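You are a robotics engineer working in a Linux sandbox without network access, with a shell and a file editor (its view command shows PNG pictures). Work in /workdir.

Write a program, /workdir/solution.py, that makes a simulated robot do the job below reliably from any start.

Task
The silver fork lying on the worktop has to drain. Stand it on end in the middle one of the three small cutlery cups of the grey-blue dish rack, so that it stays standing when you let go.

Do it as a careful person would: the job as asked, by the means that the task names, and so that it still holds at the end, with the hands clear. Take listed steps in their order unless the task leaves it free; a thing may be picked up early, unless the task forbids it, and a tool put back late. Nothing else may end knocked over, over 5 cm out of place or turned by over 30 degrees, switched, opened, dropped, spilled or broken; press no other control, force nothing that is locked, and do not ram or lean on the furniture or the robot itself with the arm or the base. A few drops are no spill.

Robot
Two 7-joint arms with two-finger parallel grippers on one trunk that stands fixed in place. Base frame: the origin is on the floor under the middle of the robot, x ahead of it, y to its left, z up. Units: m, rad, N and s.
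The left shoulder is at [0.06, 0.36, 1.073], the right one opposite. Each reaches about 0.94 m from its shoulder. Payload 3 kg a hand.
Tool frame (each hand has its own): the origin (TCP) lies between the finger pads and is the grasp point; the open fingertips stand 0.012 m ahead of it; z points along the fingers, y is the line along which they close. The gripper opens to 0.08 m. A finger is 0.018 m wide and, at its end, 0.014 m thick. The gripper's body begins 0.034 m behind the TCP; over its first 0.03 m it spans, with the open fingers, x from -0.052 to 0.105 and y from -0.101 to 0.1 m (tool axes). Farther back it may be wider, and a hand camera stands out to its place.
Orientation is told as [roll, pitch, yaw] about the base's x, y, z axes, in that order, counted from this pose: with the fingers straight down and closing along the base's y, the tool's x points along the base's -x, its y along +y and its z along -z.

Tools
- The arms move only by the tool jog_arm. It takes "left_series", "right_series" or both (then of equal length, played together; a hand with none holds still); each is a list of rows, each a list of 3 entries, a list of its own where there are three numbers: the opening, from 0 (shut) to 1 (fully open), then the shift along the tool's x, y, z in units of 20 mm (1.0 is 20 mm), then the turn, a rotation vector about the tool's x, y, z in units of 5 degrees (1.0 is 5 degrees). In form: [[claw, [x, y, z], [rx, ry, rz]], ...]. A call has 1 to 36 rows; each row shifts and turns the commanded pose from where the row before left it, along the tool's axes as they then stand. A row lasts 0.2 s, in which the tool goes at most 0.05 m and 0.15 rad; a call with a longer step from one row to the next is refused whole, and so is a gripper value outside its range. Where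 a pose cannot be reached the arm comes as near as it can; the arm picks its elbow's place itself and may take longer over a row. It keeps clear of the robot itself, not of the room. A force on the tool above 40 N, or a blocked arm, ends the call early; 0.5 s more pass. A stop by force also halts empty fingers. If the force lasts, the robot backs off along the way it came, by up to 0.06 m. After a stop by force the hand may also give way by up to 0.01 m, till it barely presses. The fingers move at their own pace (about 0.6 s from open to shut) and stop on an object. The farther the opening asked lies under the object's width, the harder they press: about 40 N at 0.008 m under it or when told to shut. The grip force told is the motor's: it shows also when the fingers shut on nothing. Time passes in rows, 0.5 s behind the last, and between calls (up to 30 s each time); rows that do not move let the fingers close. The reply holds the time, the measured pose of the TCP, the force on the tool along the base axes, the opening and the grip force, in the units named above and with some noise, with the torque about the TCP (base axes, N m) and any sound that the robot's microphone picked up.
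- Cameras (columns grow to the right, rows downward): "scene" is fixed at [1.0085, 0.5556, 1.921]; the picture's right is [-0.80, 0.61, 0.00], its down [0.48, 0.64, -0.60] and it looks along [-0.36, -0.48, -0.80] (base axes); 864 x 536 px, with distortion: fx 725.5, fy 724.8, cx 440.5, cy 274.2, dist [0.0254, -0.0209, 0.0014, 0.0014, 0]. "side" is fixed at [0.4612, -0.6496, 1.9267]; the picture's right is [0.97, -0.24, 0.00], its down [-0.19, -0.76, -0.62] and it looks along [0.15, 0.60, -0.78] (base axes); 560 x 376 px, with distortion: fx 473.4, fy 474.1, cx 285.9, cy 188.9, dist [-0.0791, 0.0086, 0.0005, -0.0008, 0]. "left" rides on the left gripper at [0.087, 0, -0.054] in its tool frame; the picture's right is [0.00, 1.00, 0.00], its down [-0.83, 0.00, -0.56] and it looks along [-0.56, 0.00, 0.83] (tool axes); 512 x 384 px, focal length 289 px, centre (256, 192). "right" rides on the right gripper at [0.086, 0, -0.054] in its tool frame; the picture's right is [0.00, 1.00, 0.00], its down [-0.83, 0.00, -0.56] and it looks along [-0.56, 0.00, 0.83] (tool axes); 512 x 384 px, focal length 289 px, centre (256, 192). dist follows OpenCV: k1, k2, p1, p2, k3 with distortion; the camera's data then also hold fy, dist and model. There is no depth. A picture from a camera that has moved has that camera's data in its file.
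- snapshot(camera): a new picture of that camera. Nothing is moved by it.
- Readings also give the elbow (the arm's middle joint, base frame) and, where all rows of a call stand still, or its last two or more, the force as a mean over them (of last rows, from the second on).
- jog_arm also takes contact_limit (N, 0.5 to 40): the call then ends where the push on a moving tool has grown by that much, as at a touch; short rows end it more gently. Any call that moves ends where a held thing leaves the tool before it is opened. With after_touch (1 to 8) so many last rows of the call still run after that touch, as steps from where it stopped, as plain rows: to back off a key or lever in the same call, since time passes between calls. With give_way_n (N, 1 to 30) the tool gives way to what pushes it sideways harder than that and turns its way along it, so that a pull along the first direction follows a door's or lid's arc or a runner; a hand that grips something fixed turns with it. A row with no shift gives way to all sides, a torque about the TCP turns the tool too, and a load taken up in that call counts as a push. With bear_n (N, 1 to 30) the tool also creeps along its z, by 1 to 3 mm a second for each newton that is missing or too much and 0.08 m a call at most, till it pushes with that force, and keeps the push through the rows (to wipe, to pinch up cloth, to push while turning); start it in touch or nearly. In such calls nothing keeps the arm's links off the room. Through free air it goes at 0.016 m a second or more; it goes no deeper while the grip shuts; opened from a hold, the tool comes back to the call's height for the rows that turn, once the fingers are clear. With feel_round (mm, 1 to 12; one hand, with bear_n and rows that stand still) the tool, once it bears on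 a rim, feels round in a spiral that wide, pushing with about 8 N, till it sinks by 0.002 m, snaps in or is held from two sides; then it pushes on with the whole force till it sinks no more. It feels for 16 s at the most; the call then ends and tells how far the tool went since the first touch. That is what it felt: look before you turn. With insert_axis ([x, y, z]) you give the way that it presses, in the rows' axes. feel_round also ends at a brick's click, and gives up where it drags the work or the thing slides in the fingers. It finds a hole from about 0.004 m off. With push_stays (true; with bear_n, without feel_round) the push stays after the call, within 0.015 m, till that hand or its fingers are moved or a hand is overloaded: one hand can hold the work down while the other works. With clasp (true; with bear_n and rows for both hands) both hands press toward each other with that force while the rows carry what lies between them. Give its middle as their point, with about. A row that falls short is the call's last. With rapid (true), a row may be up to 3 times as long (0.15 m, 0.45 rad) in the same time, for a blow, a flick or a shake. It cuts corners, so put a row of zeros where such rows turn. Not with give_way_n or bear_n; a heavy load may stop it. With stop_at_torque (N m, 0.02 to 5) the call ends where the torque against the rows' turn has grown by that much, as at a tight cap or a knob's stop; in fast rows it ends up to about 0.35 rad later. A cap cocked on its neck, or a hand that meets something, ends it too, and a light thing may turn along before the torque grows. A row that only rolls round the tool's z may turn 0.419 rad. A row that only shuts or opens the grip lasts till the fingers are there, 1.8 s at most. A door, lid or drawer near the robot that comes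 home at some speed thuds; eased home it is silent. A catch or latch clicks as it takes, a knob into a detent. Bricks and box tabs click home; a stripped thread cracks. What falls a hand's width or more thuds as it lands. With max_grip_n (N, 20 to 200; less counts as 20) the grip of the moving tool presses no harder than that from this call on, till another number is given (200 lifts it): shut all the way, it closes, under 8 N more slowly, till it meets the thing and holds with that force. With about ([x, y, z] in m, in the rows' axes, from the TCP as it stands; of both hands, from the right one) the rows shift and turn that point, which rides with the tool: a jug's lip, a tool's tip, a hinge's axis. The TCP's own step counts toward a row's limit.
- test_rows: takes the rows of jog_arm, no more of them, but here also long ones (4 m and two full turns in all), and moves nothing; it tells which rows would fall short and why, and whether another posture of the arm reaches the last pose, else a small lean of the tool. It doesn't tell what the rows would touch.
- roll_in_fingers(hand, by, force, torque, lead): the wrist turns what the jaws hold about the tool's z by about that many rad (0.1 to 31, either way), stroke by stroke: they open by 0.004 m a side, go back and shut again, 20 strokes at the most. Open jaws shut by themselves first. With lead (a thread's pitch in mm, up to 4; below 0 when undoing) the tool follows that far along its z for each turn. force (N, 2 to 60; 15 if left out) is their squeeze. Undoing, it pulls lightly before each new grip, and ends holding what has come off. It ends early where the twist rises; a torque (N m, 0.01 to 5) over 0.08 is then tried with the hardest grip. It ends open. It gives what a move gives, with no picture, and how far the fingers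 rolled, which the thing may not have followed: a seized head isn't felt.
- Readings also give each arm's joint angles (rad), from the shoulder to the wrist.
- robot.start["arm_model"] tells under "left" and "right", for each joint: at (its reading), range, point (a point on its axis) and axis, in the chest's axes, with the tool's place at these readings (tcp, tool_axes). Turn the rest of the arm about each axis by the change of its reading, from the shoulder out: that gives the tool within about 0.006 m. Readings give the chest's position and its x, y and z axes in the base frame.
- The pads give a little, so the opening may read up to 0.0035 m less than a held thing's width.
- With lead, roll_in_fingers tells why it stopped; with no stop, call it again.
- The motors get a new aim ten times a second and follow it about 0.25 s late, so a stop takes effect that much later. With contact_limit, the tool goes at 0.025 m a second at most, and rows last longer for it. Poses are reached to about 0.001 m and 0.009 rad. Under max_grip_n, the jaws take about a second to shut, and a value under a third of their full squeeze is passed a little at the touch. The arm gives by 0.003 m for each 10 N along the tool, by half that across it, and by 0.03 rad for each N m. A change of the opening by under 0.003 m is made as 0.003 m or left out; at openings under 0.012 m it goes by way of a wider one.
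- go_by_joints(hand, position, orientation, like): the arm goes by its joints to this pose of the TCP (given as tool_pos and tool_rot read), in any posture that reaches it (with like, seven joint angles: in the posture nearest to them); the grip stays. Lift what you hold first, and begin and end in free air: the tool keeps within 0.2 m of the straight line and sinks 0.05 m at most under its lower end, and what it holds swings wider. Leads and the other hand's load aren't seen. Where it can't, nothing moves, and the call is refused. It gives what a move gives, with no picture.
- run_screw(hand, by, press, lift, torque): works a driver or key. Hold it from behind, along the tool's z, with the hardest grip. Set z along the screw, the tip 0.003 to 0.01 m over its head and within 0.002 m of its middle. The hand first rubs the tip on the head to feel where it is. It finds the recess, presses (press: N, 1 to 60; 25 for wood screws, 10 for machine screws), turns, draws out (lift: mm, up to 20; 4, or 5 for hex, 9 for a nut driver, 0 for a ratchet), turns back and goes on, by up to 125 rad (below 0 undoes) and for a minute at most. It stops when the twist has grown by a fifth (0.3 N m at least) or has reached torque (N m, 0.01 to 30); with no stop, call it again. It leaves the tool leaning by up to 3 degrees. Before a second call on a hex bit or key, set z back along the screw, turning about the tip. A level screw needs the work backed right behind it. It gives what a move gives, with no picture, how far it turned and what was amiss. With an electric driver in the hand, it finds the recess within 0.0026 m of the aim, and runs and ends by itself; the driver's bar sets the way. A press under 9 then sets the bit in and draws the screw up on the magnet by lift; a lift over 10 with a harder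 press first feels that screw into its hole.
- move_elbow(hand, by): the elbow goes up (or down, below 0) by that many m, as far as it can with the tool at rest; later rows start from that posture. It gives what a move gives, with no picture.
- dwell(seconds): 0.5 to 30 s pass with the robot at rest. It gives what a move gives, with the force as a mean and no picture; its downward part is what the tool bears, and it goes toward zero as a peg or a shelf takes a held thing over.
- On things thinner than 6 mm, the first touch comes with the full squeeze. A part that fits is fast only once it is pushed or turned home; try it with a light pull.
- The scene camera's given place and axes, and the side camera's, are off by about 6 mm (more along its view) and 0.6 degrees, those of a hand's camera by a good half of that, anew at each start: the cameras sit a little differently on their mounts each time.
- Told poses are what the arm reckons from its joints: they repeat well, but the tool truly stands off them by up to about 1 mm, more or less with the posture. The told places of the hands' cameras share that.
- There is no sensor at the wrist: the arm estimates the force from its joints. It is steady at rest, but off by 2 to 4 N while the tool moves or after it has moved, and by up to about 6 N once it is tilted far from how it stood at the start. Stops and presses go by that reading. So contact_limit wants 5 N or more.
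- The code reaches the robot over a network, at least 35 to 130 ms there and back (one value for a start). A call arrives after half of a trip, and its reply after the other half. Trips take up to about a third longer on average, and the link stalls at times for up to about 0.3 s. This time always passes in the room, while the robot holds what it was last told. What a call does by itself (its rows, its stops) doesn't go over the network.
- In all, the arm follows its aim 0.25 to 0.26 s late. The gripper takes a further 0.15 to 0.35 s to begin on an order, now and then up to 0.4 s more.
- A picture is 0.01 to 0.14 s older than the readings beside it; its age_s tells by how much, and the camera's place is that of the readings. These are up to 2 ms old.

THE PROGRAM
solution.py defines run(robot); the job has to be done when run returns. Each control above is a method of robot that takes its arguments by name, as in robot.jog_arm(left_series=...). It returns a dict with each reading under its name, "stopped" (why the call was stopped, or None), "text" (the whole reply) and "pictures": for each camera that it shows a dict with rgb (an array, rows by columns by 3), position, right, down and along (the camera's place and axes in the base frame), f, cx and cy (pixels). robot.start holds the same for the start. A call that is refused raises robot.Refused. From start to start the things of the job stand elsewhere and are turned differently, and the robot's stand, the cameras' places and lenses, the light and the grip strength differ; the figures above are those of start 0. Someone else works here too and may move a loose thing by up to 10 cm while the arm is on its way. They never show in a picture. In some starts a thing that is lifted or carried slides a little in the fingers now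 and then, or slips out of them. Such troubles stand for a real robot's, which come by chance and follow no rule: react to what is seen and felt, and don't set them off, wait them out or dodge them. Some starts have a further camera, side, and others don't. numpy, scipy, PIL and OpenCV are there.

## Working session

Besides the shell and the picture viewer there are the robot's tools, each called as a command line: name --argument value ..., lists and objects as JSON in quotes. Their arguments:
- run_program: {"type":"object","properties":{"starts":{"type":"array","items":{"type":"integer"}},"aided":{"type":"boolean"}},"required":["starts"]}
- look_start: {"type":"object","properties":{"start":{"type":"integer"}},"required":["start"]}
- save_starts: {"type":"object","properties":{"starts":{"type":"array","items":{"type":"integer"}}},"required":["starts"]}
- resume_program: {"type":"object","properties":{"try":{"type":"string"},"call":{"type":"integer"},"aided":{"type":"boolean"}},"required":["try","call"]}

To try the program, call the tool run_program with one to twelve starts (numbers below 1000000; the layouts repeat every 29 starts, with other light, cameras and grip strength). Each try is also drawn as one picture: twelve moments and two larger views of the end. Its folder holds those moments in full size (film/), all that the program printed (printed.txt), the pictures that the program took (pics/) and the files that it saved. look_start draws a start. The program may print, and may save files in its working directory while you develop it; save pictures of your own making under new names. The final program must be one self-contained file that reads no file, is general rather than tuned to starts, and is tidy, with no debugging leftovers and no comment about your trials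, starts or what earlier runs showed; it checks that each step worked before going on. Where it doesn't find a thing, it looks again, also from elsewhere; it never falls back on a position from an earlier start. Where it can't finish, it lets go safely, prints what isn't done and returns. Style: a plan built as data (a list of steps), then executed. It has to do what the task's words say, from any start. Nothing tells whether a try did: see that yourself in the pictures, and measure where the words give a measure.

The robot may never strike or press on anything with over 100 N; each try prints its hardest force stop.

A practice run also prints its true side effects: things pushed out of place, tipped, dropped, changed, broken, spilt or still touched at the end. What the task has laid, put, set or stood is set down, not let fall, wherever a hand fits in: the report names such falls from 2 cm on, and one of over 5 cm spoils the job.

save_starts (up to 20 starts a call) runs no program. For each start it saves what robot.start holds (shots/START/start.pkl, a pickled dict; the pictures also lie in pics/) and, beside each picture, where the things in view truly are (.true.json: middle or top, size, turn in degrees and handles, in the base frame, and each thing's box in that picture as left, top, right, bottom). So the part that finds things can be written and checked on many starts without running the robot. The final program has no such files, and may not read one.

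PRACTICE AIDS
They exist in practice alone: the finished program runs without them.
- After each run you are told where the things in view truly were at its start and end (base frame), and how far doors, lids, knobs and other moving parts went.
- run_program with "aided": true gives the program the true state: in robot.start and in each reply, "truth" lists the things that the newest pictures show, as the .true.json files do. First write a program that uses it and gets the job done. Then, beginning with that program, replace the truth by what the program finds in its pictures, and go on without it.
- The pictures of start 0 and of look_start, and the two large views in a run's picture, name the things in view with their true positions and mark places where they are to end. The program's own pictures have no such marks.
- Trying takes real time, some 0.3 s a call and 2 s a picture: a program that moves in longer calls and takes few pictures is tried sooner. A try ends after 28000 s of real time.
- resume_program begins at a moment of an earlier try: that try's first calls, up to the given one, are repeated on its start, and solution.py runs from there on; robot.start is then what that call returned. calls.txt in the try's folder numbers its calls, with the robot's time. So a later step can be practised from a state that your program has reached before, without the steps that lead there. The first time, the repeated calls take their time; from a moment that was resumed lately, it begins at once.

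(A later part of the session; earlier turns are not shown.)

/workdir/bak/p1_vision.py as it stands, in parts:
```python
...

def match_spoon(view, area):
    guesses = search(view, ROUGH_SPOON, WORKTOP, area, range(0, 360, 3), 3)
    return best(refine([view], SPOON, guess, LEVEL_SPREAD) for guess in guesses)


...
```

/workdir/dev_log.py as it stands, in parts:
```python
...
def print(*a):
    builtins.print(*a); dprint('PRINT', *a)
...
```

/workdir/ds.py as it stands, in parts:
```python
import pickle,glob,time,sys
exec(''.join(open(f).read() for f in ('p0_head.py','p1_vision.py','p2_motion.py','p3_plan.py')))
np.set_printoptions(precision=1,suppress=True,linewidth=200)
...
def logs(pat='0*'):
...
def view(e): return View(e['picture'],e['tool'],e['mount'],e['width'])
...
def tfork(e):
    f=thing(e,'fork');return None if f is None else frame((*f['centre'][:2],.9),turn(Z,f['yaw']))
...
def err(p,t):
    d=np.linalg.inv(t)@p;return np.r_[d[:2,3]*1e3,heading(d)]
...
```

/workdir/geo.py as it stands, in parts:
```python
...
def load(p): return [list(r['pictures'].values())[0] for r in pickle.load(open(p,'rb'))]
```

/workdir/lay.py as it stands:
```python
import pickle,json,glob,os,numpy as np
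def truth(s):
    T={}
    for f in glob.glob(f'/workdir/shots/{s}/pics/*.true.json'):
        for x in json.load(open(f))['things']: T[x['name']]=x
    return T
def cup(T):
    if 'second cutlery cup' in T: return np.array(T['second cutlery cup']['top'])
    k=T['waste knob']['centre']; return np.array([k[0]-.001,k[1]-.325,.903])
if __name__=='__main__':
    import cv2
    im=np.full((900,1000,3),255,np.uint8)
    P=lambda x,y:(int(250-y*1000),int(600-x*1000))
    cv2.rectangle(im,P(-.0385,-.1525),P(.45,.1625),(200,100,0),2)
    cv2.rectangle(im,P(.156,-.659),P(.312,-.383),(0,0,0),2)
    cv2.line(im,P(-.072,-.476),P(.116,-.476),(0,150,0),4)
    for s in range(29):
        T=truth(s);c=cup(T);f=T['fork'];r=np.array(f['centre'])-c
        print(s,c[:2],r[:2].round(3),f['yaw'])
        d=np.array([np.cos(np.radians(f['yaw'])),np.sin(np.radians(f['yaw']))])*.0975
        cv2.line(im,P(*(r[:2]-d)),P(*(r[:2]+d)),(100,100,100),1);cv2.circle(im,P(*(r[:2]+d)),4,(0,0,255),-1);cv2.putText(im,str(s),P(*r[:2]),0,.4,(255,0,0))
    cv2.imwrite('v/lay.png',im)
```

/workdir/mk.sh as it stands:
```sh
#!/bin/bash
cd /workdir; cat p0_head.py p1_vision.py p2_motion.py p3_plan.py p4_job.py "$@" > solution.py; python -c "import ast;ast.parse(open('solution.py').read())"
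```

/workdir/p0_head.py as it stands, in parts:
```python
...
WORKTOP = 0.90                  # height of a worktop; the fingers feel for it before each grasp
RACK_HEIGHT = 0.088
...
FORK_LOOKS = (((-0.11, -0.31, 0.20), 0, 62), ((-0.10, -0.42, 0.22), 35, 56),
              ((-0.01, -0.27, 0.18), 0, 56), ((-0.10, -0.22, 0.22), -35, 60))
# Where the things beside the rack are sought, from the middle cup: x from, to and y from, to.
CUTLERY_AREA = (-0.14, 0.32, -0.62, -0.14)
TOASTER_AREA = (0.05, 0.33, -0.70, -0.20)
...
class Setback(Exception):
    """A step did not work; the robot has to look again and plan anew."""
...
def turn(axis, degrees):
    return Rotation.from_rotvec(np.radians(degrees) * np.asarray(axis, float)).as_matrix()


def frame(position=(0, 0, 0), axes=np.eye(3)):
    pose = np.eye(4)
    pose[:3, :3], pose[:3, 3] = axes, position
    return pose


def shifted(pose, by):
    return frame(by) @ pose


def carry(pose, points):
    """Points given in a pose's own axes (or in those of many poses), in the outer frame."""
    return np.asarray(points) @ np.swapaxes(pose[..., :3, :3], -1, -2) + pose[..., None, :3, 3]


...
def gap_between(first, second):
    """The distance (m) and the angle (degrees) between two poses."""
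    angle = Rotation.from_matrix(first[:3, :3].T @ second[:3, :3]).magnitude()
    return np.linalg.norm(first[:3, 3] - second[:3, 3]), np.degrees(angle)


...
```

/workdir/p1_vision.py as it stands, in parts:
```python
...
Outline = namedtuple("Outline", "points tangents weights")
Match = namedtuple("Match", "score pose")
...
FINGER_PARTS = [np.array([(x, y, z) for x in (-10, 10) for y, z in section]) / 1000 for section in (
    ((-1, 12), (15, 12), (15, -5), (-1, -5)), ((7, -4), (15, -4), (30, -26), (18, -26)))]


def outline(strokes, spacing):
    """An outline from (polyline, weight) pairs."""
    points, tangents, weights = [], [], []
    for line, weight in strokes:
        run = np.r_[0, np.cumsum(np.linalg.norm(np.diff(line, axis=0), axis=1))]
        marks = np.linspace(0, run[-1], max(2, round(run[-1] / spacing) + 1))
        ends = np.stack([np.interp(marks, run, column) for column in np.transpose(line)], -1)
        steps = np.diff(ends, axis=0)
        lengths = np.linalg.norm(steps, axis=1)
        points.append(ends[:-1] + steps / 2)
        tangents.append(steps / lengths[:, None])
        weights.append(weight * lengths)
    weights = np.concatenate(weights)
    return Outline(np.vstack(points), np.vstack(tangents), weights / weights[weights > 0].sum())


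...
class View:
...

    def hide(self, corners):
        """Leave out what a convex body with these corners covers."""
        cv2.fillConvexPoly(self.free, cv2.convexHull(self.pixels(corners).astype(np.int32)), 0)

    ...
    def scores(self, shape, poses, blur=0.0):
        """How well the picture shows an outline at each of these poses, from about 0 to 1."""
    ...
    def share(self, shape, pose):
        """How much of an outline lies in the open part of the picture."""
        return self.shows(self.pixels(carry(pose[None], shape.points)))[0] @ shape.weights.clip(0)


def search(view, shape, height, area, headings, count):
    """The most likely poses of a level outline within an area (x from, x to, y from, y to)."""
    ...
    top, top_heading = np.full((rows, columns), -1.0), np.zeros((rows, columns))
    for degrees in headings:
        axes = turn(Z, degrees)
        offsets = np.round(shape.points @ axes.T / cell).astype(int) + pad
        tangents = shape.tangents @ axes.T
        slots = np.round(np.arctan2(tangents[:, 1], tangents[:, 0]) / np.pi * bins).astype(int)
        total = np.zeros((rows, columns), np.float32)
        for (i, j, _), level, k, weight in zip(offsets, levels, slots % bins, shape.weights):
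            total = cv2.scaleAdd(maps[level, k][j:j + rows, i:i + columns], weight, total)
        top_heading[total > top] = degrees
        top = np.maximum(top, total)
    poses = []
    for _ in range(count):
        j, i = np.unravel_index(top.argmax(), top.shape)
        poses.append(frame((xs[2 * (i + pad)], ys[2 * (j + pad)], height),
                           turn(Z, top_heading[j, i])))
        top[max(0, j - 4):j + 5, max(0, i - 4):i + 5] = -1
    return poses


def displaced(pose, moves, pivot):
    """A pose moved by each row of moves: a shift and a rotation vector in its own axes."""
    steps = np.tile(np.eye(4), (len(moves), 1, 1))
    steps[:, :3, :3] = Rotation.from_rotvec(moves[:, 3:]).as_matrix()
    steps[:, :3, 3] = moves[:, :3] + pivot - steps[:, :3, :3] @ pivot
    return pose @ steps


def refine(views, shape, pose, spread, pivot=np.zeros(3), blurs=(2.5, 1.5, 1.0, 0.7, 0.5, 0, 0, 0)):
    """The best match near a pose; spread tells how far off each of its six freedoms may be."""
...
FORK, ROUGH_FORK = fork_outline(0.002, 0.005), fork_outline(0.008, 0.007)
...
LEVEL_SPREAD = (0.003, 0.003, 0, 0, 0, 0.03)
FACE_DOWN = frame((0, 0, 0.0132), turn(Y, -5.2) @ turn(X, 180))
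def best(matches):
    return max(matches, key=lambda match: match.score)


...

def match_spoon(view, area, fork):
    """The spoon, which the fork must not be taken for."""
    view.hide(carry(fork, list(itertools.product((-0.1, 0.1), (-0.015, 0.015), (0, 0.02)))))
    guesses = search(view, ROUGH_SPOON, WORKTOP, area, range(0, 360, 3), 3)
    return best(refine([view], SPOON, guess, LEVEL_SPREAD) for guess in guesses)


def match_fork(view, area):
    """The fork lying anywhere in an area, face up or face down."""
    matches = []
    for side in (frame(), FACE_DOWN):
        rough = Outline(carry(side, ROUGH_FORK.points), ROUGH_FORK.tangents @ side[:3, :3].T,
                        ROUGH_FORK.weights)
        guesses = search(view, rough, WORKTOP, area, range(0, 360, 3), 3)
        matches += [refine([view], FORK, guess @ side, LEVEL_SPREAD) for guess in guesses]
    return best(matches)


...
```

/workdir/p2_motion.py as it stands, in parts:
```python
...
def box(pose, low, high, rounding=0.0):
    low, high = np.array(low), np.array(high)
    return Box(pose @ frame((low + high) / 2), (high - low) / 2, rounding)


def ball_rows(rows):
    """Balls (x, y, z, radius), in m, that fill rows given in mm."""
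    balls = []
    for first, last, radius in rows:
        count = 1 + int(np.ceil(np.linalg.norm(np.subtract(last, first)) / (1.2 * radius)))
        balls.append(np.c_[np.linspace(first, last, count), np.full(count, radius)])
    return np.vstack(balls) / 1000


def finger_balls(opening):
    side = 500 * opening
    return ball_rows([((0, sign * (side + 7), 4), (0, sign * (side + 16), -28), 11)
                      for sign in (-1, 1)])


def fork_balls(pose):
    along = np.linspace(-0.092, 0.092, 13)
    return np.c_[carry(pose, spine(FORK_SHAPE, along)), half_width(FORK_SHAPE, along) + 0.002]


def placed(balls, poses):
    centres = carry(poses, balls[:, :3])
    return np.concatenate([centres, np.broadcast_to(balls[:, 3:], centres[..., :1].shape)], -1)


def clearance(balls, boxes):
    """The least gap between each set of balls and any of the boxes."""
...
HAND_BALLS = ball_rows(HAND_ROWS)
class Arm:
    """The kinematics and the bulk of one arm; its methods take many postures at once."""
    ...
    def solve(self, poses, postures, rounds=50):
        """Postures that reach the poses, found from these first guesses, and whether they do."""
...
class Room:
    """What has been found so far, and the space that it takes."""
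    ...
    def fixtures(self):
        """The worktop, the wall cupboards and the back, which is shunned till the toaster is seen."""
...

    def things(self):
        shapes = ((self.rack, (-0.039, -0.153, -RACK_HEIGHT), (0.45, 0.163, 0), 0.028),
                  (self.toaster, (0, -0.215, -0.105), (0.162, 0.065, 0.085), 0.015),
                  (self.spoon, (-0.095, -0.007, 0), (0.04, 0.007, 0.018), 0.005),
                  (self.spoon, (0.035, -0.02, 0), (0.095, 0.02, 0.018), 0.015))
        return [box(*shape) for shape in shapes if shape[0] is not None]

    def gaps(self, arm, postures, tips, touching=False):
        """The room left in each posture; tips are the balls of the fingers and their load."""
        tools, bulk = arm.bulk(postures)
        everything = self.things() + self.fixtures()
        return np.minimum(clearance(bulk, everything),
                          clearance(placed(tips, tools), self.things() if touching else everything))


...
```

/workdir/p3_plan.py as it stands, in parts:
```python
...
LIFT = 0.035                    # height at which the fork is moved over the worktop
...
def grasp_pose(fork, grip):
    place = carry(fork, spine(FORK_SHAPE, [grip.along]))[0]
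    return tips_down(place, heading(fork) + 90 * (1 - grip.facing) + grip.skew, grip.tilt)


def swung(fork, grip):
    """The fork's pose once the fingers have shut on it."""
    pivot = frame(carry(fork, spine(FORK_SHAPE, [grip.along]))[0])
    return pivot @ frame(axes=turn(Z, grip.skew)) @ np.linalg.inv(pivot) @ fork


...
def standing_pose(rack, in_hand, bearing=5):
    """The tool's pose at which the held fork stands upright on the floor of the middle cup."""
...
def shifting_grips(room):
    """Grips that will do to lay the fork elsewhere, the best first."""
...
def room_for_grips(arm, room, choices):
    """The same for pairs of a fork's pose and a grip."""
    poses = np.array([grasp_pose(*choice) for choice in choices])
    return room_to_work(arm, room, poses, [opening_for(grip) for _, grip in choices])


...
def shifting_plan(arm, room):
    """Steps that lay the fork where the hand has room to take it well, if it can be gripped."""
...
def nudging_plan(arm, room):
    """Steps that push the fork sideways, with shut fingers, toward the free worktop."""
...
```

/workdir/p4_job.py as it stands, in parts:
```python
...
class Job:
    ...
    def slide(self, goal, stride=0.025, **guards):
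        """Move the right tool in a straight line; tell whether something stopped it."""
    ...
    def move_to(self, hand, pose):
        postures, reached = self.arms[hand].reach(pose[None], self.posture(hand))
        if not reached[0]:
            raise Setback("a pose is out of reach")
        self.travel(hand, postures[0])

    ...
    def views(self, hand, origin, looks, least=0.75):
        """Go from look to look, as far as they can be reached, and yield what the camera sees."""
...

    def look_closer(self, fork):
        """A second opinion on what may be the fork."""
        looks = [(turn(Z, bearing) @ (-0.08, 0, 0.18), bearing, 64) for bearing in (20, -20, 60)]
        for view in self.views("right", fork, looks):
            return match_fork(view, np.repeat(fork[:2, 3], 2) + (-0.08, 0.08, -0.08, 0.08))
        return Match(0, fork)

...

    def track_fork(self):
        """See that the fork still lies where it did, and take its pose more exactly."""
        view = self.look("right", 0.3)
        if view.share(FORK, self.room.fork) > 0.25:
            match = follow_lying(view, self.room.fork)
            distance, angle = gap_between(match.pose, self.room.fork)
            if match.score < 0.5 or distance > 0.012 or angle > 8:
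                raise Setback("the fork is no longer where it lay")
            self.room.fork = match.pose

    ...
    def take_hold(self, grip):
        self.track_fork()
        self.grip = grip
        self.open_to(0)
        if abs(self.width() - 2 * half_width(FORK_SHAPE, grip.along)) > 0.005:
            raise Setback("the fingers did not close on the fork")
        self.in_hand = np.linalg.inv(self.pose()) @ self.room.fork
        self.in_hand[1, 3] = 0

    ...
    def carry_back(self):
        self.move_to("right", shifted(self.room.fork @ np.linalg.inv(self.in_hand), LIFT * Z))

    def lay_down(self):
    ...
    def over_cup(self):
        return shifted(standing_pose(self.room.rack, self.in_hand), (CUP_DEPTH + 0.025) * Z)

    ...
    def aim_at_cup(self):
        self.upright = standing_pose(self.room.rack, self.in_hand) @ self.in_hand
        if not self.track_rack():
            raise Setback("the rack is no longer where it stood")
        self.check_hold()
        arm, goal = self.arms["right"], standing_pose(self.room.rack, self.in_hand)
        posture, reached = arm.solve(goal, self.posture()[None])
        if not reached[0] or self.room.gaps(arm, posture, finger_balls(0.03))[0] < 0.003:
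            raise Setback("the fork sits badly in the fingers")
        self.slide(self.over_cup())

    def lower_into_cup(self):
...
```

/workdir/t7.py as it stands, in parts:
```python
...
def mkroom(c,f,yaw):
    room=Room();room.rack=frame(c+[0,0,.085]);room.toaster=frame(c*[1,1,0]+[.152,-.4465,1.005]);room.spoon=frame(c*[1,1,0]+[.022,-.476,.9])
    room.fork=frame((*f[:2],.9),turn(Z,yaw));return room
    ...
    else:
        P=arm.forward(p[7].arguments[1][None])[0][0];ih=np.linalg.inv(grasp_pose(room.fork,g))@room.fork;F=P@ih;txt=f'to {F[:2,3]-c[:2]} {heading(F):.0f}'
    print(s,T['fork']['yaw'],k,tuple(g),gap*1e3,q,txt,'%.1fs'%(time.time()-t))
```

```bash
cd /workdir && sed -i 's/p\[7\].arguments/p[8].arguments/; s/ih=np.linalg.inv(grasp_pose(room.fork,g))@room.fork;F=/ih=held_pose(room.fork,g);F=/' t7.py; python t7.py | cut -c1-170 | awk '{print}' ; cat > t16.py <<'E'
exec(open('t7.py').read().split("if __name__")[0])
import glob
for fn in sys.argv[1:]:
  for s,f,yaw in pickle.load(open(fn,'rb')):
    d=pickle.load(open(f'shots/{s}/start.pkl','rb'));T=truth(s);c=cup(T);room=mkroom(c,f,yaw);arm=Arm(d,'right')
    G=shifting_grips(room);gaps,_=room_for_grips(arm,room,[(room.fork,g) for g in G])
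    P=np.array([grasp_pose(room.fork,g) for g in G]);hg=clearance(placed(HAND_BALLS,P),room.things()+room.fixtures())
    t=time.time();p=shifting_plan(arm,room);k='shift'
    if p is None: p=nudging_plan(arm,room);k='nudge' if p else 'NONE'
    print(s,c[:2],(f-c)[:2].round(3)*100,round(yaw),k,'bestgap %.1f'%(gaps.max()*1e3),tuple(G[gaps.argmax()]),'handonly %.1f'%(hg.max()*1e3),tuple(G[hg.argmax()]),'forkgap %.0f'%(clearance(fork_balls(room.fork),room.things())*1e3),'%.1fs'%(time.time()-t))
E
python t16.py v/bad1.pkl v/bad2.pkl
```

```text
0 91.0 direct (-0.03, 1, 30, 0) [19.06] [ 0.24  0.47 -0.05  1.7   0.66  0.99  1.37] [ 1.01  0.77 -0.48  1.16 -0.64  0.48  1.17] [ 0.18  0.21 -0.29  0.1   0.24 -0.21  0.04
1 124.0 direct (-0.03, 1, 30, 0) [19.06] [0.25 0.44 0.11 1.71 0.5  1.18 1.1 ] [ 1.12  0.61 -0.36  1.34 -0.93  0.62  1.43] [ 0.26  0.22 -0.4   0.1   0.22 -0.24  0.08] [ Tr
2 176.0 direct (-0.03, 1, 25, 0) [20.69] [ 0.2   0.7  -0.03  1.22  0.12  1.65  0.23] [ 1.23  0.67 -0.68  1.41 -0.86  0.4   1.45] [ 0.26  0.39 -0.41  0.12  0.66 -0.27 -0.2
3 -12.0 shift (-0.087, 1, 30, 0) [14.51] [ 0.55  0.28  0.16  2.02 -0.79  0.66 -1.65] to [ 0.02 -0.3 ] -12 1.1s
4 103.0 direct (-0.03, 1, 30, 0) [19.06] [0.16 0.51 0.01 1.62 0.58 1.13 1.23] [ 1.08  0.62 -0.45  1.38 -0.86  0.49  1.35] [ 0.27  0.27 -0.41  0.1   0.34 -0.26  0.  ] [ Tr
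5 -67.0 shift (-0.02, 1, 15, 0) [18.27] [ 0.46  0.8  -0.03  1.11 -0.25  1.26 -1.45] to [ 0.02 -0.3 ] -67 1.5s
6 -14.0 direct (-0.03, 1, 30, 0) [19.06] [ 0.31  0.75  0.04  1.32 -0.5   0.68 -2.24] [ 1.01  0.77 -0.48  1.16 -0.64  0.48  1.17] [ 0.18  0.21 -0.29  0.1   0.24 -0.21  0.0
7 41.0 direct (-0.03, 1, 30, 0) [19.06] [-0.47  0.88  1.01  1.62 -0.85  0.59 -3.09] [ 1.08  0.62 -0.45  1.38 -0.86  0.49  1.35] [ 0.27  0.27 -0.41  0.1   0.34 -0.26  0.  
8 -159.0 shift (0.08, 1, 15, 0) [32.35] [0.47 0.51 0.09 1.53 0.   1.36 0.19] to [ 0.02 -0.33] -99 1.3s
9 -158.0 shift (-0.02, 1, 15, 0) [18.09] [ 0.2   0.73 -0.05  1.18 -0.03  1.49 -0.21] to [ 0.02 -0.33] -118 1.8s
10 -81.0 direct (-0.03, 1, 30, 0) [16.3] [ 0.65  0.58 -0.03  1.46 -0.46  1.37 -0.95] [ 1.12  0.61 -0.36  1.34 -0.93  0.62  1.43] [ 0.26  0.22 -0.4   0.1   0.22 -0.24  0.0
11 -23.0 shift (-0.02, -1, 15, 0) [18.91] [0.35 0.71 0.1  1.23 0.13 1.38 0.8 ] to [ 0.02 -0.3 ] -23 1.8s
12 25.0 direct (-0.03, 1, 30, 0) [19.06] [-0.58  0.5   0.84  2.02 -0.68  0.32 -2.87] [ 1.07  0.62 -0.45  1.38 -0.86  0.49  1.35] [ 0.27  0.27 -0.41  0.1   0.34 -0.26  0. 
13 12.0 direct (-0.03, 1, 30, 0) [19.] [-0.25  0.33  0.48  2.1  -0.55  0.25 -2.68] [ 1.08  0.62 -0.45  1.38 -0.85  0.49  1.35] [ 0.27  0.27 -0.41  0.1   0.34 -0.26  0.  ]
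14 -81.0 shift (-0.02, 1, 15, 0) [32.35] [ 0.5   0.29  0.07  1.9  -0.3   1.08 -1.01] to [ 0.02 -0.33] -81 2.3s
15 -171.0 shift (0.08, -1, 30, 0) [6.13] [ 0.03  0.55  0.31  1.72 -0.53  0.41 -2.61] to [ 0.02 -0.3 ] -171 0.9s
16 -107.0 shift (-0.02, -1, 15, 0) [16.53] [ 0.79  0.92 -0.75  1.14  0.86  1.2   1.87] to [ 0.02 -0.33] -87 1.9s
17 -10.0 direct (-0.03, 1, 30, 0) [19.06] [ 0.35  0.45  0.06  1.81 -0.64  0.52 -2.06] [ 0.96  0.96 -0.41  0.81 -0.55  0.65  1.09] [ 0.11  0.11 -0.21  0.15  0.09 -0.19  0.
18 129.0 direct (-0.03, 1, 30, 0) [19.06] [0.13 0.51 0.09 1.57 0.43 1.33 0.94] [ 1.08  0.62 -0.45  1.38 -0.85  0.49  1.35] [ 0.27  0.27 -0.41  0.1   0.34 -0.26  0.  ] [ T
19 -162.0 shift (-0.02, 1, 0, 0) [26.] [ 0.17  0.56 -0.05  1.5   0.03  1.08 -0.19] to [ 0.02 -0.33] -122 1.5s
20 153.0 shift (-0.02, -1, 15, 0) [19.08] [ 0.29  0.87  0.06  1.02 -0.27  1.08 -2.24] to [ 0.02 -0.3 ] 113 1.5s
21 -59.0 direct (-0.03, 1, 30, 0) [19.06] [ 0.42  0.25 -0.01  2.01 -0.67  0.93 -1.27] [ 0.9   0.35 -0.19  1.69 -1.24  0.54  1.6 ] [-0.    0.14 -0.01  0.03 -0.25 -0.05  0.
22 76.0 direct (-0.03, 1, 30, 0) [19.06] [ 0.28  0.35 -0.12  1.89  0.74  0.82  1.49] [ 1.01  0.77 -0.48  1.16 -0.64  0.48  1.17] [ 0.18  0.21 -0.29  0.1   0.24 -0.21  0.0
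23 -35.0 shift (-0.02, -1, 15, 0) [20.11] [0.3  0.45 0.1  1.65 0.19 1.19 0.92] to [ 0.02 -0.33] -35 2.7s
24 177.0 shift (-0.02, -1, 15, 0) [23.26] [ 0.09  0.49  0.25  1.69 -0.31  0.74 -2.59] to [ 0.02 -0.3 ] 177 1.6s
25 -71.0 direct (-0.03, 1, 30, 0) [19.06] [ 0.47  0.23  0.03  2.02 -0.6   1.07 -1.06] [ 0.88  0.35 -0.17  1.69 -1.25  0.54  1.6 ] [-0.01  0.13 -0.    0.03 -0.26 -0.04  0.
26 -64.0 shift (-0.02, 1, 15, 0) [22.62] [ 0.4   0.45  0.01  1.68 -0.31  1.02 -1.45] to [ 0.02 -0.3 ] -64 1.4s
27 71.0 shift (0.08, 1, 15, 0) [23.63] [ 0.86  0.81 -0.79  1.35  0.85  1.13  1.83] to [ 0.02 -0.3 ] -169 1.4s
28 89.0 direct (-0.03, 1, 30, 0) [19.06] [ 0.23  0.32 -0.01  1.92  0.68  0.89  1.38] [ 1.07  0.62 -0.45  1.38 -0.85  0.49  1.35] [ 0.27  0.27 -0.41  0.1   0.34 -0.26  0. 
6 [0.75 0.18] [ 11.4 -20.9] -14 nudge bestgap -1000.0 (-0.02, 1, 15, 0) handonly -18.9 (0.08, 1, 40, 30) forkgap 27 1.6s
6 [0.75 0.18] [ 10.6 -20. ] -17 NONE bestgap -1000.0 (-0.02, 1, 15, 0) handonly -26.3 (0.08, -1, 30, 0) forkgap 13 1.5s
6 [0.75 0.18] [ 10.4 -22.7] -6 nudge bestgap -1000.0 (-0.02, 1, 15, 0) handonly -1.9 (-0.02, -1, 40, -30) forkgap 57 1.7s
19 [0.7  0.13] [  4.2 -43.2] -171 NONE bestgap -1.3 (-0.06, 1, -15, 0) handonly 26.0 (-0.02, 1, 0, 0) forkgap 9 2.5s
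6 [0.75 0.18] [  9.3 -20.7] -7 nudge bestgap -1000.0 (-0.02, 1, 15, 0) handonly -23.3 (-0.04, -1, 40, -30) forkgap 35 1.8s
15 [0.65 0.23] [ 28.2 -27.6] -160 NONE bestgap -1000.0 (-0.02, 1, 15, 0) handonly 8.9 (0.08, -1, -15, 30) forkgap 62 2.1s
6 [0.75 0.18] [  7.7 -23.4] -8 nudge bestgap 3.4 (0.08, 1, 40, 30) handonly 4.7 (-0.04, -1, 40, -30) forkgap 61 2.0s
20 [0.7  0.18] [ 14.6 -21.3] 156 NONE bestgap -1000.0 (-0.02, 1, 15, 0) handonly 0.4 (-0.087, 1, 15, 0) forkgap 9 1.5s
15 [0.65 0.23] [ 24.6 -33.6] -173 NONE bestgap -5.5 (0.08, -1, 40, -15) handonly 2.5 (0.08, -1, 40, -15) forkgap 23 1.2s
3 [0.65 0.23] [  4.1 -18.6] -7 NONE bestgap 1.0 (-0.087, 1, 40, 0) handonly 3.8 (-0.087, 1, 40, 0) forkgap 19 1.6s
11 [0.65 0.23] [  4.3 -21.6] -25 nudge bestgap -1000.0 (-0.02, 1, 15, 0) handonly 8.6 (0.08, -1, 40, 0) forkgap 25 2.1s
16 [0.7  0.23] [ 15.  -34.9] -114 NONE bestgap -1000.0 (-0.02, 1, 15, 0) handonly 28.3 (-0.087, 1, 0, -15) forkgap 7 1.8s
6 [0.75 0.18] [ 11.1 -20.4] -12 NONE bestgap -1000.0 (-0.02, 1, 15, 0) handonly -25.5 (0.08, 1, 40, 30) forkgap 24 1.6s
7 [0.7  0.18] [ 19.3 -28.8] 53 NONE bestgap -1000.0 (-0.02, 1, 15, 0) handonly 23.1 (-0.02, 1, -15, 15) forkgap 24 1.7s
```

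```bash
cd /workdir && cat > t17.py <<'E'
from ds import *
from multiprocessing import Pool
cv2.setNumThreads(1)
def corners(b): return carry(b.pose,np.array(list(itertools.product((-1,1),repeat=3)))*b.half)
def feats(v,P):
    sh=v.scores(FORK,displaced(P,np.outer((-.07,-.05,-.03,.03,.05,.07),[1,0,0,0,0,0]),np.zeros(3)))
    out=[v.scores(FORK,P[None])[0],sh.mean(),sh.max()]
    for lo,hi in((-1,-.03),(-.03,.045),(.045,1)):
        m=(FORK.points[:,0]>lo)&(FORK.points[:,0]<=hi);o=Outline(FORK.points[m],FORK.tangents[m],FORK.weights[m]/FORK.weights[m].clip(0).sum());out.append(v.scores(o,P[None])[0])
    return out
def work(a):
    n,k,e=a;v=view(e);F=tfork(e);room=Room();room.rack=e['room']['rack'];room.toaster=shifted(room.rack,(.152,-.4465,.017))
    for b in room.things(): v.hide(corners(b))
    T=refine([v],FORK,F,LEVEL_SPREAD);out=[(n,k,1,v.share(FORK,F),*feats(v,T.pose))]
    area=room.area(CUTLERY_AREA)
    for side in (frame(), FACE_DOWN):
        rough = Outline(carry(side, ROUGH_FORK.points), ROUGH_FORK.tangents @ side[:3, :3].T, ROUGH_FORK.weights)
        for g in search(v, rough, WORKTOP, area, range(0, 360, 3), 6):
            m=refine([v],FORK,g@side,LEVEL_SPREAD)
            d=gap_between(m.pose,F)[0]
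            out.append((n,k,0 if d>.04 else (2 if side[2,2]<0 else (3 if d<.008 else 4)),v.share(FORK,m.pose),*feats(v,m.pose)))
    return out
A=[]
for n,L in logs():
    c=0
    for k,e in enumerate(L):
        if e['action'] in('survey','find_cutlery') and tfork(e) is not None:
            c+=1
            if c<=(8 if 'start15' in n else 5): A.append((n,k,e))
with Pool(2) as p: R=sum(p.map(work,A),[])
pickle.dump(R,open('v/feats.pkl','wb'))
np.set_printoptions(precision=2)
for lab in (1,0,2):
    S=[r for r in R if r[2]==lab];S.sort(key=lambda r:r[4]*(1 if lab==1 else -1));print('label',lab,len(S))
    for r in S[:22 if lab<2 else 6]: print(r[0],r[1],np.array(r[3:]))
found={(r[0],r[1]) for r in R if r[2]==3};print('missed',[(r[0],r[1],round(r[4],2)) for r in R if r[2]==1 and (r[0],r[1]) not in found])
E
time python t17.py
```

```text
label 1 66
012_start15 9 [ 0.34  0.28 -0.    0.04  0.43  0.43  0.14]
009_start45 2 [1.   0.33 0.09 0.16 0.53 0.49 0.15]
009_start49 10 [1.   0.33 0.04 0.14 0.53 0.5  0.16]
009_start34 2 [1.   0.36 0.17 0.25 0.54 0.49 0.21]
009_start49 2 [1.   0.37 0.04 0.16 0.6  0.45 0.23]
012_start15 5 [1.   0.39 0.04 0.11 0.45 0.57 0.27]
008_start13 8 [1.   0.43 0.15 0.23 0.66 0.52 0.28]
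009_start49 4 [1.   0.43 0.08 0.18 0.42 0.66 0.33]
009_start49 11 [1.   0.44 0.08 0.17 0.56 0.51 0.36]
009_start40 2 [1.   0.45 0.09 0.2  0.65 0.65 0.25]
009_start38 2 [1.   0.45 0.09 0.2  0.55 0.61 0.32]
009_start32 4 [1.   0.46 0.09 0.2  0.71 0.62 0.27]
009_start45 8 [1.   0.46 0.06 0.17 0.61 0.57 0.34]
012_start15 2 [1.   0.47 0.03 0.17 0.51 0.6  0.38]
012_start15 8 [1.   0.48 0.02 0.19 0.59 0.59 0.37]
009_start32 2 [1.   0.48 0.15 0.23 0.69 0.73 0.25]
009_start38 8 [1.   0.48 0.09 0.17 0.57 0.66 0.35]
012_start15 7 [1.   0.48 0.03 0.16 0.51 0.61 0.4 ]
009_start40 8 [1.   0.49 0.11 0.19 0.71 0.7  0.29]
009_start40 4 [1.   0.49 0.08 0.16 0.65 0.64 0.35]
009_start34 4 [1.   0.5  0.09 0.22 0.7  0.6  0.36]
009_start37 8 [1.   0.5  0.06 0.17 0.66 0.61 0.37]
label 0 581
008_start13 8 [0.95 0.58 0.3  0.44 0.55 0.6  0.6 ]
008_start13 3 [0.94 0.57 0.3  0.43 0.58 0.63 0.54]
009_start55 2 [0.94 0.57 0.31 0.43 0.51 0.57 0.6 ]
008_start13 2 [0.93 0.57 0.32 0.44 0.58 0.54 0.58]
009_start55 2 [0.95 0.57 0.3  0.45 0.59 0.59 0.54]
008_start13 2 [0.93 0.57 0.3  0.44 0.58 0.56 0.57]
008_start13 3 [0.94 0.57 0.33 0.44 0.57 0.59 0.55]
009_start40 2 [0.94 0.56 0.29 0.41 0.53 0.64 0.54]
008_start13 3 [0.94 0.56 0.33 0.44 0.53 0.63 0.55]
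009_start34 3 [0.95 0.56 0.3  0.42 0.55 0.61 0.54]
009_start34 2 [0.97 0.56 0.3  0.44 0.56 0.55 0.56]
008_start13 3 [0.93 0.55 0.32 0.46 0.5  0.62 0.55]
009_start34 3 [0.95 0.55 0.28 0.43 0.56 0.57 0.54]
008_start13 8 [0.94 0.55 0.31 0.43 0.51 0.56 0.57]
008_start13 8 [0.94 0.55 0.32 0.43 0.53 0.58 0.55]
009_start34 8 [0.96 0.55 0.29 0.44 0.55 0.56 0.55]
008_start13 2 [0.93 0.55 0.32 0.45 0.57 0.53 0.56]
009_start34 3 [0.95 0.55 0.3  0.43 0.56 0.58 0.53]
009_start34 2 [0.95 0.55 0.32 0.43 0.54 0.58 0.54]
009_start32 3 [0.94 0.55 0.26 0.38 0.65 0.54 0.5 ]
009_start55 3 [0.95 0.55 0.3  0.44 0.53 0.59 0.53]
009_start32 3 [0.95 0.55 0.32 0.41 0.55 0.56 0.54]
label 2 63
008_start2 4 [0.8  0.73 0.18 0.33 0.71 0.75 0.58]
008_start2 4 [0.81 0.71 0.18 0.31 0.69 0.79 0.56]
009_start38 4 [1.   0.67 0.17 0.29 0.7  0.74 0.63]
009_start38 4 [1.   0.67 0.17 0.27 0.69 0.75 0.62]
008_start13 4 [1.   0.64 0.16 0.3  0.8  0.71 0.54]
008_start13 4 [1.   0.64 0.16 0.29 0.78 0.71 0.54]
missed [('009_start49', 2, np.float64(0.37)), ('009_start49', 10, np.float64(0.33)), ('012_start15', 5, np.float64(0.39)), ('012_start15', 9, np.float64(0.28))]
real	4m41.754s
user	8m1.720s
sys	0m15.360s
```

```bash
cd /workdir && python - <<'E'
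s=open('p1_vision.py').read()
s=s.replace('''            total = cv2.scaleAdd(maps[level, k][j:j + rows, i:i + columns], weight, total)
''','''            total = cv2.scaleAdd(maps[level, k][j:j + rows, i:i + columns], weight, total)
        total -= np.mean([cv2.warpAffine(total, np.c_[np.eye(2), run / cell * axes[:2, 0]],
                                         (columns, rows)) for run in ASIDE], 0)
''')
s=s.replace('''def outline(strokes, spacing):''','''# A thing's outline stops fitting when it is slid this far lengthwise; mere long edges fit on.
ASIDE = (-0.07, -0.05, -0.03, 0.03, 0.05, 0.07)


def outline(strokes, spacing):''',1).replace('''(18, -26)))]


# A thing's''','''(18, -26)))]
# A thing's''')
s=s.replace('''    def hide(self, corners):
        """Leave out what a convex body with these corners covers."""
''','''    def hide_boxes(self, boxes):
        for pose, half, _ in boxes:
            self.hide(carry(pose, half * list(itertools.product((-1, 1), repeat=3))))

    def hide(self, corners):
        """Leave out what a convex body with these corners covers."""
''')
s=s.replace('''        matches += [refine([view], FORK, guess @ side, LEVEL_SPREAD) for guess in guesses]
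    return best(matches)''','''        for guess in guesses:
            score, pose = refine([view], FORK, guess @ side, LEVEL_SPREAD)
            aside = np.array([shifted(guess, run * guess[:3, 0]) for run in ASIDE])
            matches.append(Match(score - view.scores(FORK, aside @ np.linalg.inv(guess) @ pose).mean(), pose))
    return best(matches)''')
s=s.replace('''            aside = np.array([shifted(guess, run * guess[:3, 0]) for run in ASIDE])
            matches.append(Match(score - view.scores(FORK, aside @ np.linalg.inv(guess) @ pose).mean(), pose))
''','''            aside = np.array([shifted(pose, run * guess[:3, 0]) for run in ASIDE])
            matches.append(Match(score - view.scores(FORK, aside).mean(), pose))
''')
open('p1_vision.py','w').write(s)
E
cat > t17.py <<'E'
from ds import *
from multiprocessing import Pool
cv2.setNumThreads(1)
def work(a):
    n,k,e=a;v=view(e);F=tfork(e);room=Room();room.rack=e['room']['rack'];room.toaster=shifted(room.rack,(.152,-.4465,.017))
    v.hide_boxes(room.things());area=room.area(CUTLERY_AREA)
    m=match_fork(v,area);sh=v.share(FORK,F)
    v.hide(carry(F, list(itertools.product((-0.1, 0.1), (-0.015, 0.015), (0, 0.02)))))
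    f=match_fork(v,area)
    return '%s %d share %.2f  %.2f %s %s | false %.2f at %s'%(n,k,sh,m.score,err(m.pose,F),'DOWN' if m.pose[2,2]<0 else '',f.score,(f.pose[:2,3]-room.rack[:2,3])*100)
A=[]
for n,L in logs():
    c=0
    for k,e in enumerate(L):
        if e['action'] in('survey','find_cutlery') and tfork(e) is not None and e['picture']['along'][2]<-.75:
            c+=1
            if c<=(5 if 'start15' in n else 4 if 'start49' in n else 2): A.append((n,k,e))
with Pool(2) as p: print('\n'.join(p.map(work,A)))
E
time python t17.py
```

```text
008_start13 3 share 1.00  0.57 [-3.1  0.3  0.1]  | false 0.24 at [ 30.8 -18.1]
008_start13 4 share 1.00  0.49 [-3.5 -1.1 -0.3]  | false 0.30 at [ 31.3 -18.3]
008_start2 3 share 1.00  0.65 [-0.8 -0.5 -0.6]  | false 0.28 at [ 30.8 -18.2]
008_start2 4 share 0.80  0.64 [-0.8 -0.8  0.1]  | false 0.31 at [ 31.5 -18.3]
008_start4 3 share 1.00  0.60 [-0.6 -1.  -0.2]  | false 0.26 at [  2.5 -48.2]
008_start4 4 share 1.00  0.50 [ 0.  -1.3 -0.2]  | false 0.26 at [  2.7 -47.8]
009_start32 3 share 1.00  0.56 [-0.1 -1.3 -0.1]  | false 0.29 at [ 30.8 -18.2]
009_start32 4 share 1.00  0.36 [-0.3 -2.6 -0.4]  | false 0.23 at [ 31.4 -18.4]
009_start34 3 share 1.00  0.51 [0.7 2.  0. ]  | false 0.29 at [ 30.7 -18. ]
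009_start34 4 share 1.00  0.35 [-0.6  3.1 -0.8]  | false 0.24 at [ 30.6 -18. ]
009_start37 3 share 1.00  0.64 [0.6 1.6 0.2]  | false 0.25 at [ 30.9 -18.2]
009_start37 4 share 1.00  0.48 [1.  4.  0.3]  | false 0.32 at [ 17.5 -16.8]
009_start38 3 share 1.00  0.55 [ 0.5 -0.7  1.2]  | false 0.20 at [ 29.6 -18.7]
009_start38 4 share 1.00  0.62 [1.6 0.3 0.6]  | false 0.29 at [ 31.2 -19.1]
009_start40 3 share 1.00  0.51 [-1.6 -0.  -0.5]  | false 0.28 at [ 32.5 -18.2]
009_start40 4 share 1.00  0.43 [-1.9  0.2  0.3]  | false 0.35 at [ 31.7 -18.3]
009_start45 3 share 1.00  0.53 [-2.2  0.3 -0.1]  | false 0.23 at [ 30.9 -17.8]
009_start45 4 share 1.00  0.55 [-2.  -0.5 -0.2]  | false 0.21 at [  3.7 -47.2]
009_start49 3 share 1.00  0.48 [-1.4  1.3 -0.4]  | false 0.31 at [ 30.7 -18.4]
009_start49 4 share 1.00  0.33 [-0.7  1.1  0.7]  | false 0.31 at [ 31.5 -18.6]
009_start49 11 share 1.00  0.36 [-3.2  2.   0.8]  | false 0.31 at [  5.1 -16.5]
009_start49 12 share 0.95  0.36 [-1.4  3.   0.8]  | false 0.17 at [ -4.7 -14.3]
009_start55 3 share 1.00  0.66 [-0.8 -0.6  0.2]  | false 0.29 at [ 30.4 -18.1]
009_start55 4 share 1.00  0.52 [-0.5 -1.5  1.1]  | false 0.33 at [ 31.1 -18.3]
012_start0 2 share 1.00  0.53 [-2.4  1.6  0.3]  | false 0.26 at [ 31.7 -17.8]
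012_start15 2 share 1.00  0.42 [-0.8  1.3  0.3]  | false 0.30 at [ 31.6 -17.9]
012_start15 3 share 1.00  0.50 [-0.1  2.3 -0.5]  | false 0.27 at [ 30.  -18.7]
012_start15 4 share 1.00  0.45 [-0.8  0.7  0. ]  | false 0.29 at [ 30.8 -16.5]
012_start15 5 share 1.00  0.35 [ 3.  -0.5  0.9]  | false 0.31 at [ 29.7 -16.4]
012_start15 7 share 1.00  0.43 [ 1.3  1.1 -1. ]  | false 0.31 at [ 30.4 -18.5]
012_start27 2 share 1.00  0.45 [-0.7  2.3  0.2]  | false 0.26 at [ 30.1 -18.4]
012_start27 3 share 1.00  0.61 [-0.5  0.8 -0.3]  | false 0.26 at [ 29.3 -15.6]
012_start7 2 share 1.00  0.48 [-2.  -0.6 -0.1]  | false 0.36 at [ 27.  -18.2]
real	3m47.462s
user	6m30.834s
sys	0m9.844s
```

```bash
cd /workdir && python - <<'E'
s=open('p0_head.py').read()
s=s.replace("CUTLERY_AREA = (-0.14, 0.32, -0.62, -0.14)","CUTLERY_AREA = (-0.12, 0.29, -0.62, -0.14)")
open('p0_head.py','w').write(s)
s=open('p1_vision.py').read()
s=s.replace('''    def hide_boxes(self, boxes):
        for pose, half, _ in boxes:
            self.hide(carry(pose, half * list(itertools.product((-1, 1), repeat=3))))

''','''''')
s=s.replace('''def match_spoon(view, area, fork):
    """The spoon, which the fork must not be taken for."""
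    view.hide(carry(fork, list(itertools.product((-0.1, 0.1), (-0.015, 0.015), (0, 0.02)))))
''','''def match_spoon(view, area):
''')
s=s.replace('''"""The fork lying anywhere in an area, face up or face down."""''','''"""The fork lying anywhere in an area, face up or down, scored by how well it stands out."""''')
open('p1_vision.py','w').write(s)

s=open('p2_motion.py').read()
s=s.replace('''def ball_rows(rows):''','''def corners(block):
    return carry(block.pose, block.half * list(itertools.product((-1, 1), repeat=3)))


def ball_rows(rows):''')
s=s.replace('''    def things(self):
        shapes = ((self.rack, (-0.039, -0.153, -RACK_HEIGHT), (0.45, 0.163, 0), 0.028),
                  (self.toaster, (0, -0.215, -0.105), (0.162, 0.065, 0.085), 0.015),
                  (self.spoon, (-0.095, -0.007, 0), (0.04, 0.007, 0.018), 0.005),
                  (self.spoon, (0.035, -0.02, 0), (0.095, 0.02, 0.018), 0.015))
        return [box(*shape) for shape in shapes if shape[0] is not None]
''','''    def tall_things(self):
        shapes = ((self.rack, (-0.039, -0.153, -RACK_HEIGHT), (0.45, 0.163, 0), 0.028),
                  (self.toaster, (0, -0.215, -0.105), (0.162, 0.065, 0.085), 0.015))
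        return [box(*shape) for shape in shapes if shape[0] is not None]

    def things(self):
        if self.spoon is None:
            return self.tall_things()
        return self.tall_things() + [
            box(self.spoon, (-0.095, -0.007, 0), (0.04, 0.007, 0.018), 0.005),
            box(self.spoon, (0.035, -0.02, 0), (0.095, 0.02, 0.018), 0.015)]
''')
open('p2_motion.py','w').write(s)

s=open('p4_job.py').read()
a=s.index('    def look_closer(self, fork):');b=s.index('    def track_fork(self):')
s=s[:a]+'''    def seek_fork(self, view, area):
        for block in self.room.tall_things():
            view.hide(corners(block))
        return match_fork(view, area)

    def look_closer(self, fork):
        """A second opinion on what may be the fork."""
        looks = [(turn(Z, bearing) @ (-0.08, 0, 0.18), bearing, 64) for bearing in (20, -20, 60)]
        for view in self.views("right", fork, looks):
            return self.seek_fork(view, np.repeat(fork[:2, 3], 2) + (-0.08, 0.08, -0.08, 0.08))
        return Match(0, fork)

    def find_cutlery(self):
        area = self.room.area(CUTLERY_AREA)
        for view in self.views("right", self.room.rack, FORK_LOOKS):
            fork = self.seek_fork(view, area)
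            if 0.25 < fork.score < 0.41:
                fork = self.look_closer(fork.pose)
            if fork.score >= 0.41:
                self.room.fork = fork.pose
                view.hide(corners(box(fork.pose, (-0.1, -0.015, 0), (0.1, 0.015, 0.02))))
                spoon = match_spoon(view, area)
                if spoon.score > 0.45:
                    self.room.spoon = spoon.pose
                return
        raise Setback("the fork was not found on the worktop")

'''+s[b:]
s=s.replace("if match.score < 0.5 or distance","if match.score < 0.45 or distance")
s=s.replace('''        self.in_hand = np.linalg.inv(self.pose()) @ self.room.fork
''','''        self.room.fork = swung(self.room.fork, grip)
        self.in_hand = np.linalg.inv(self.pose()) @ self.room.fork
''')
s=s.replace('''        self.move_to("right", shifted(self.room.fork @ np.linalg.inv(self.in_hand), LIFT * Z))
''','''        grasp = grasp_pose(self.room.fork, self.grip._replace(skew=0))
        sag = WORKTOP - fork_balls(grasp @ self.in_hand)[:, 2].min()
        self.move_to("right", shifted(grasp, (LIFT + max(0, sag)) * Z))
''')
s=s.replace('''        arm, goal = self.arms["right"], standing_pose(self.room.rack, self.in_hand)
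        posture, reached = arm.solve(goal, self.posture()[None])
        if not reached[0] or self.room.gaps(arm, posture, finger_balls(0.03))[0] < 0.003:
            raise Setback("the fork sits badly in the fingers")
        self.slide(self.over_cup())
''','''        hand = placed(np.vstack([HAND_BALLS, finger_balls(0.03)]),
                      standing_pose(self.room.rack, self.in_hand))
        if clearance(hand, self.room.things() + self.room.fixtures()) < 0.003:
            raise Setback("the fork sits badly in the fingers")
        self.slide(self.over_cup())
        distance, angle = gap_between(self.pose(), self.over_cup())
        if distance > 0.005 or angle > 4:
            raise Setback("the fork could not be held upright over the cup")
''')
open('p4_job.py','w').write(s)
E
./mk.sh dev_log.py
```

```text
(no output)
```

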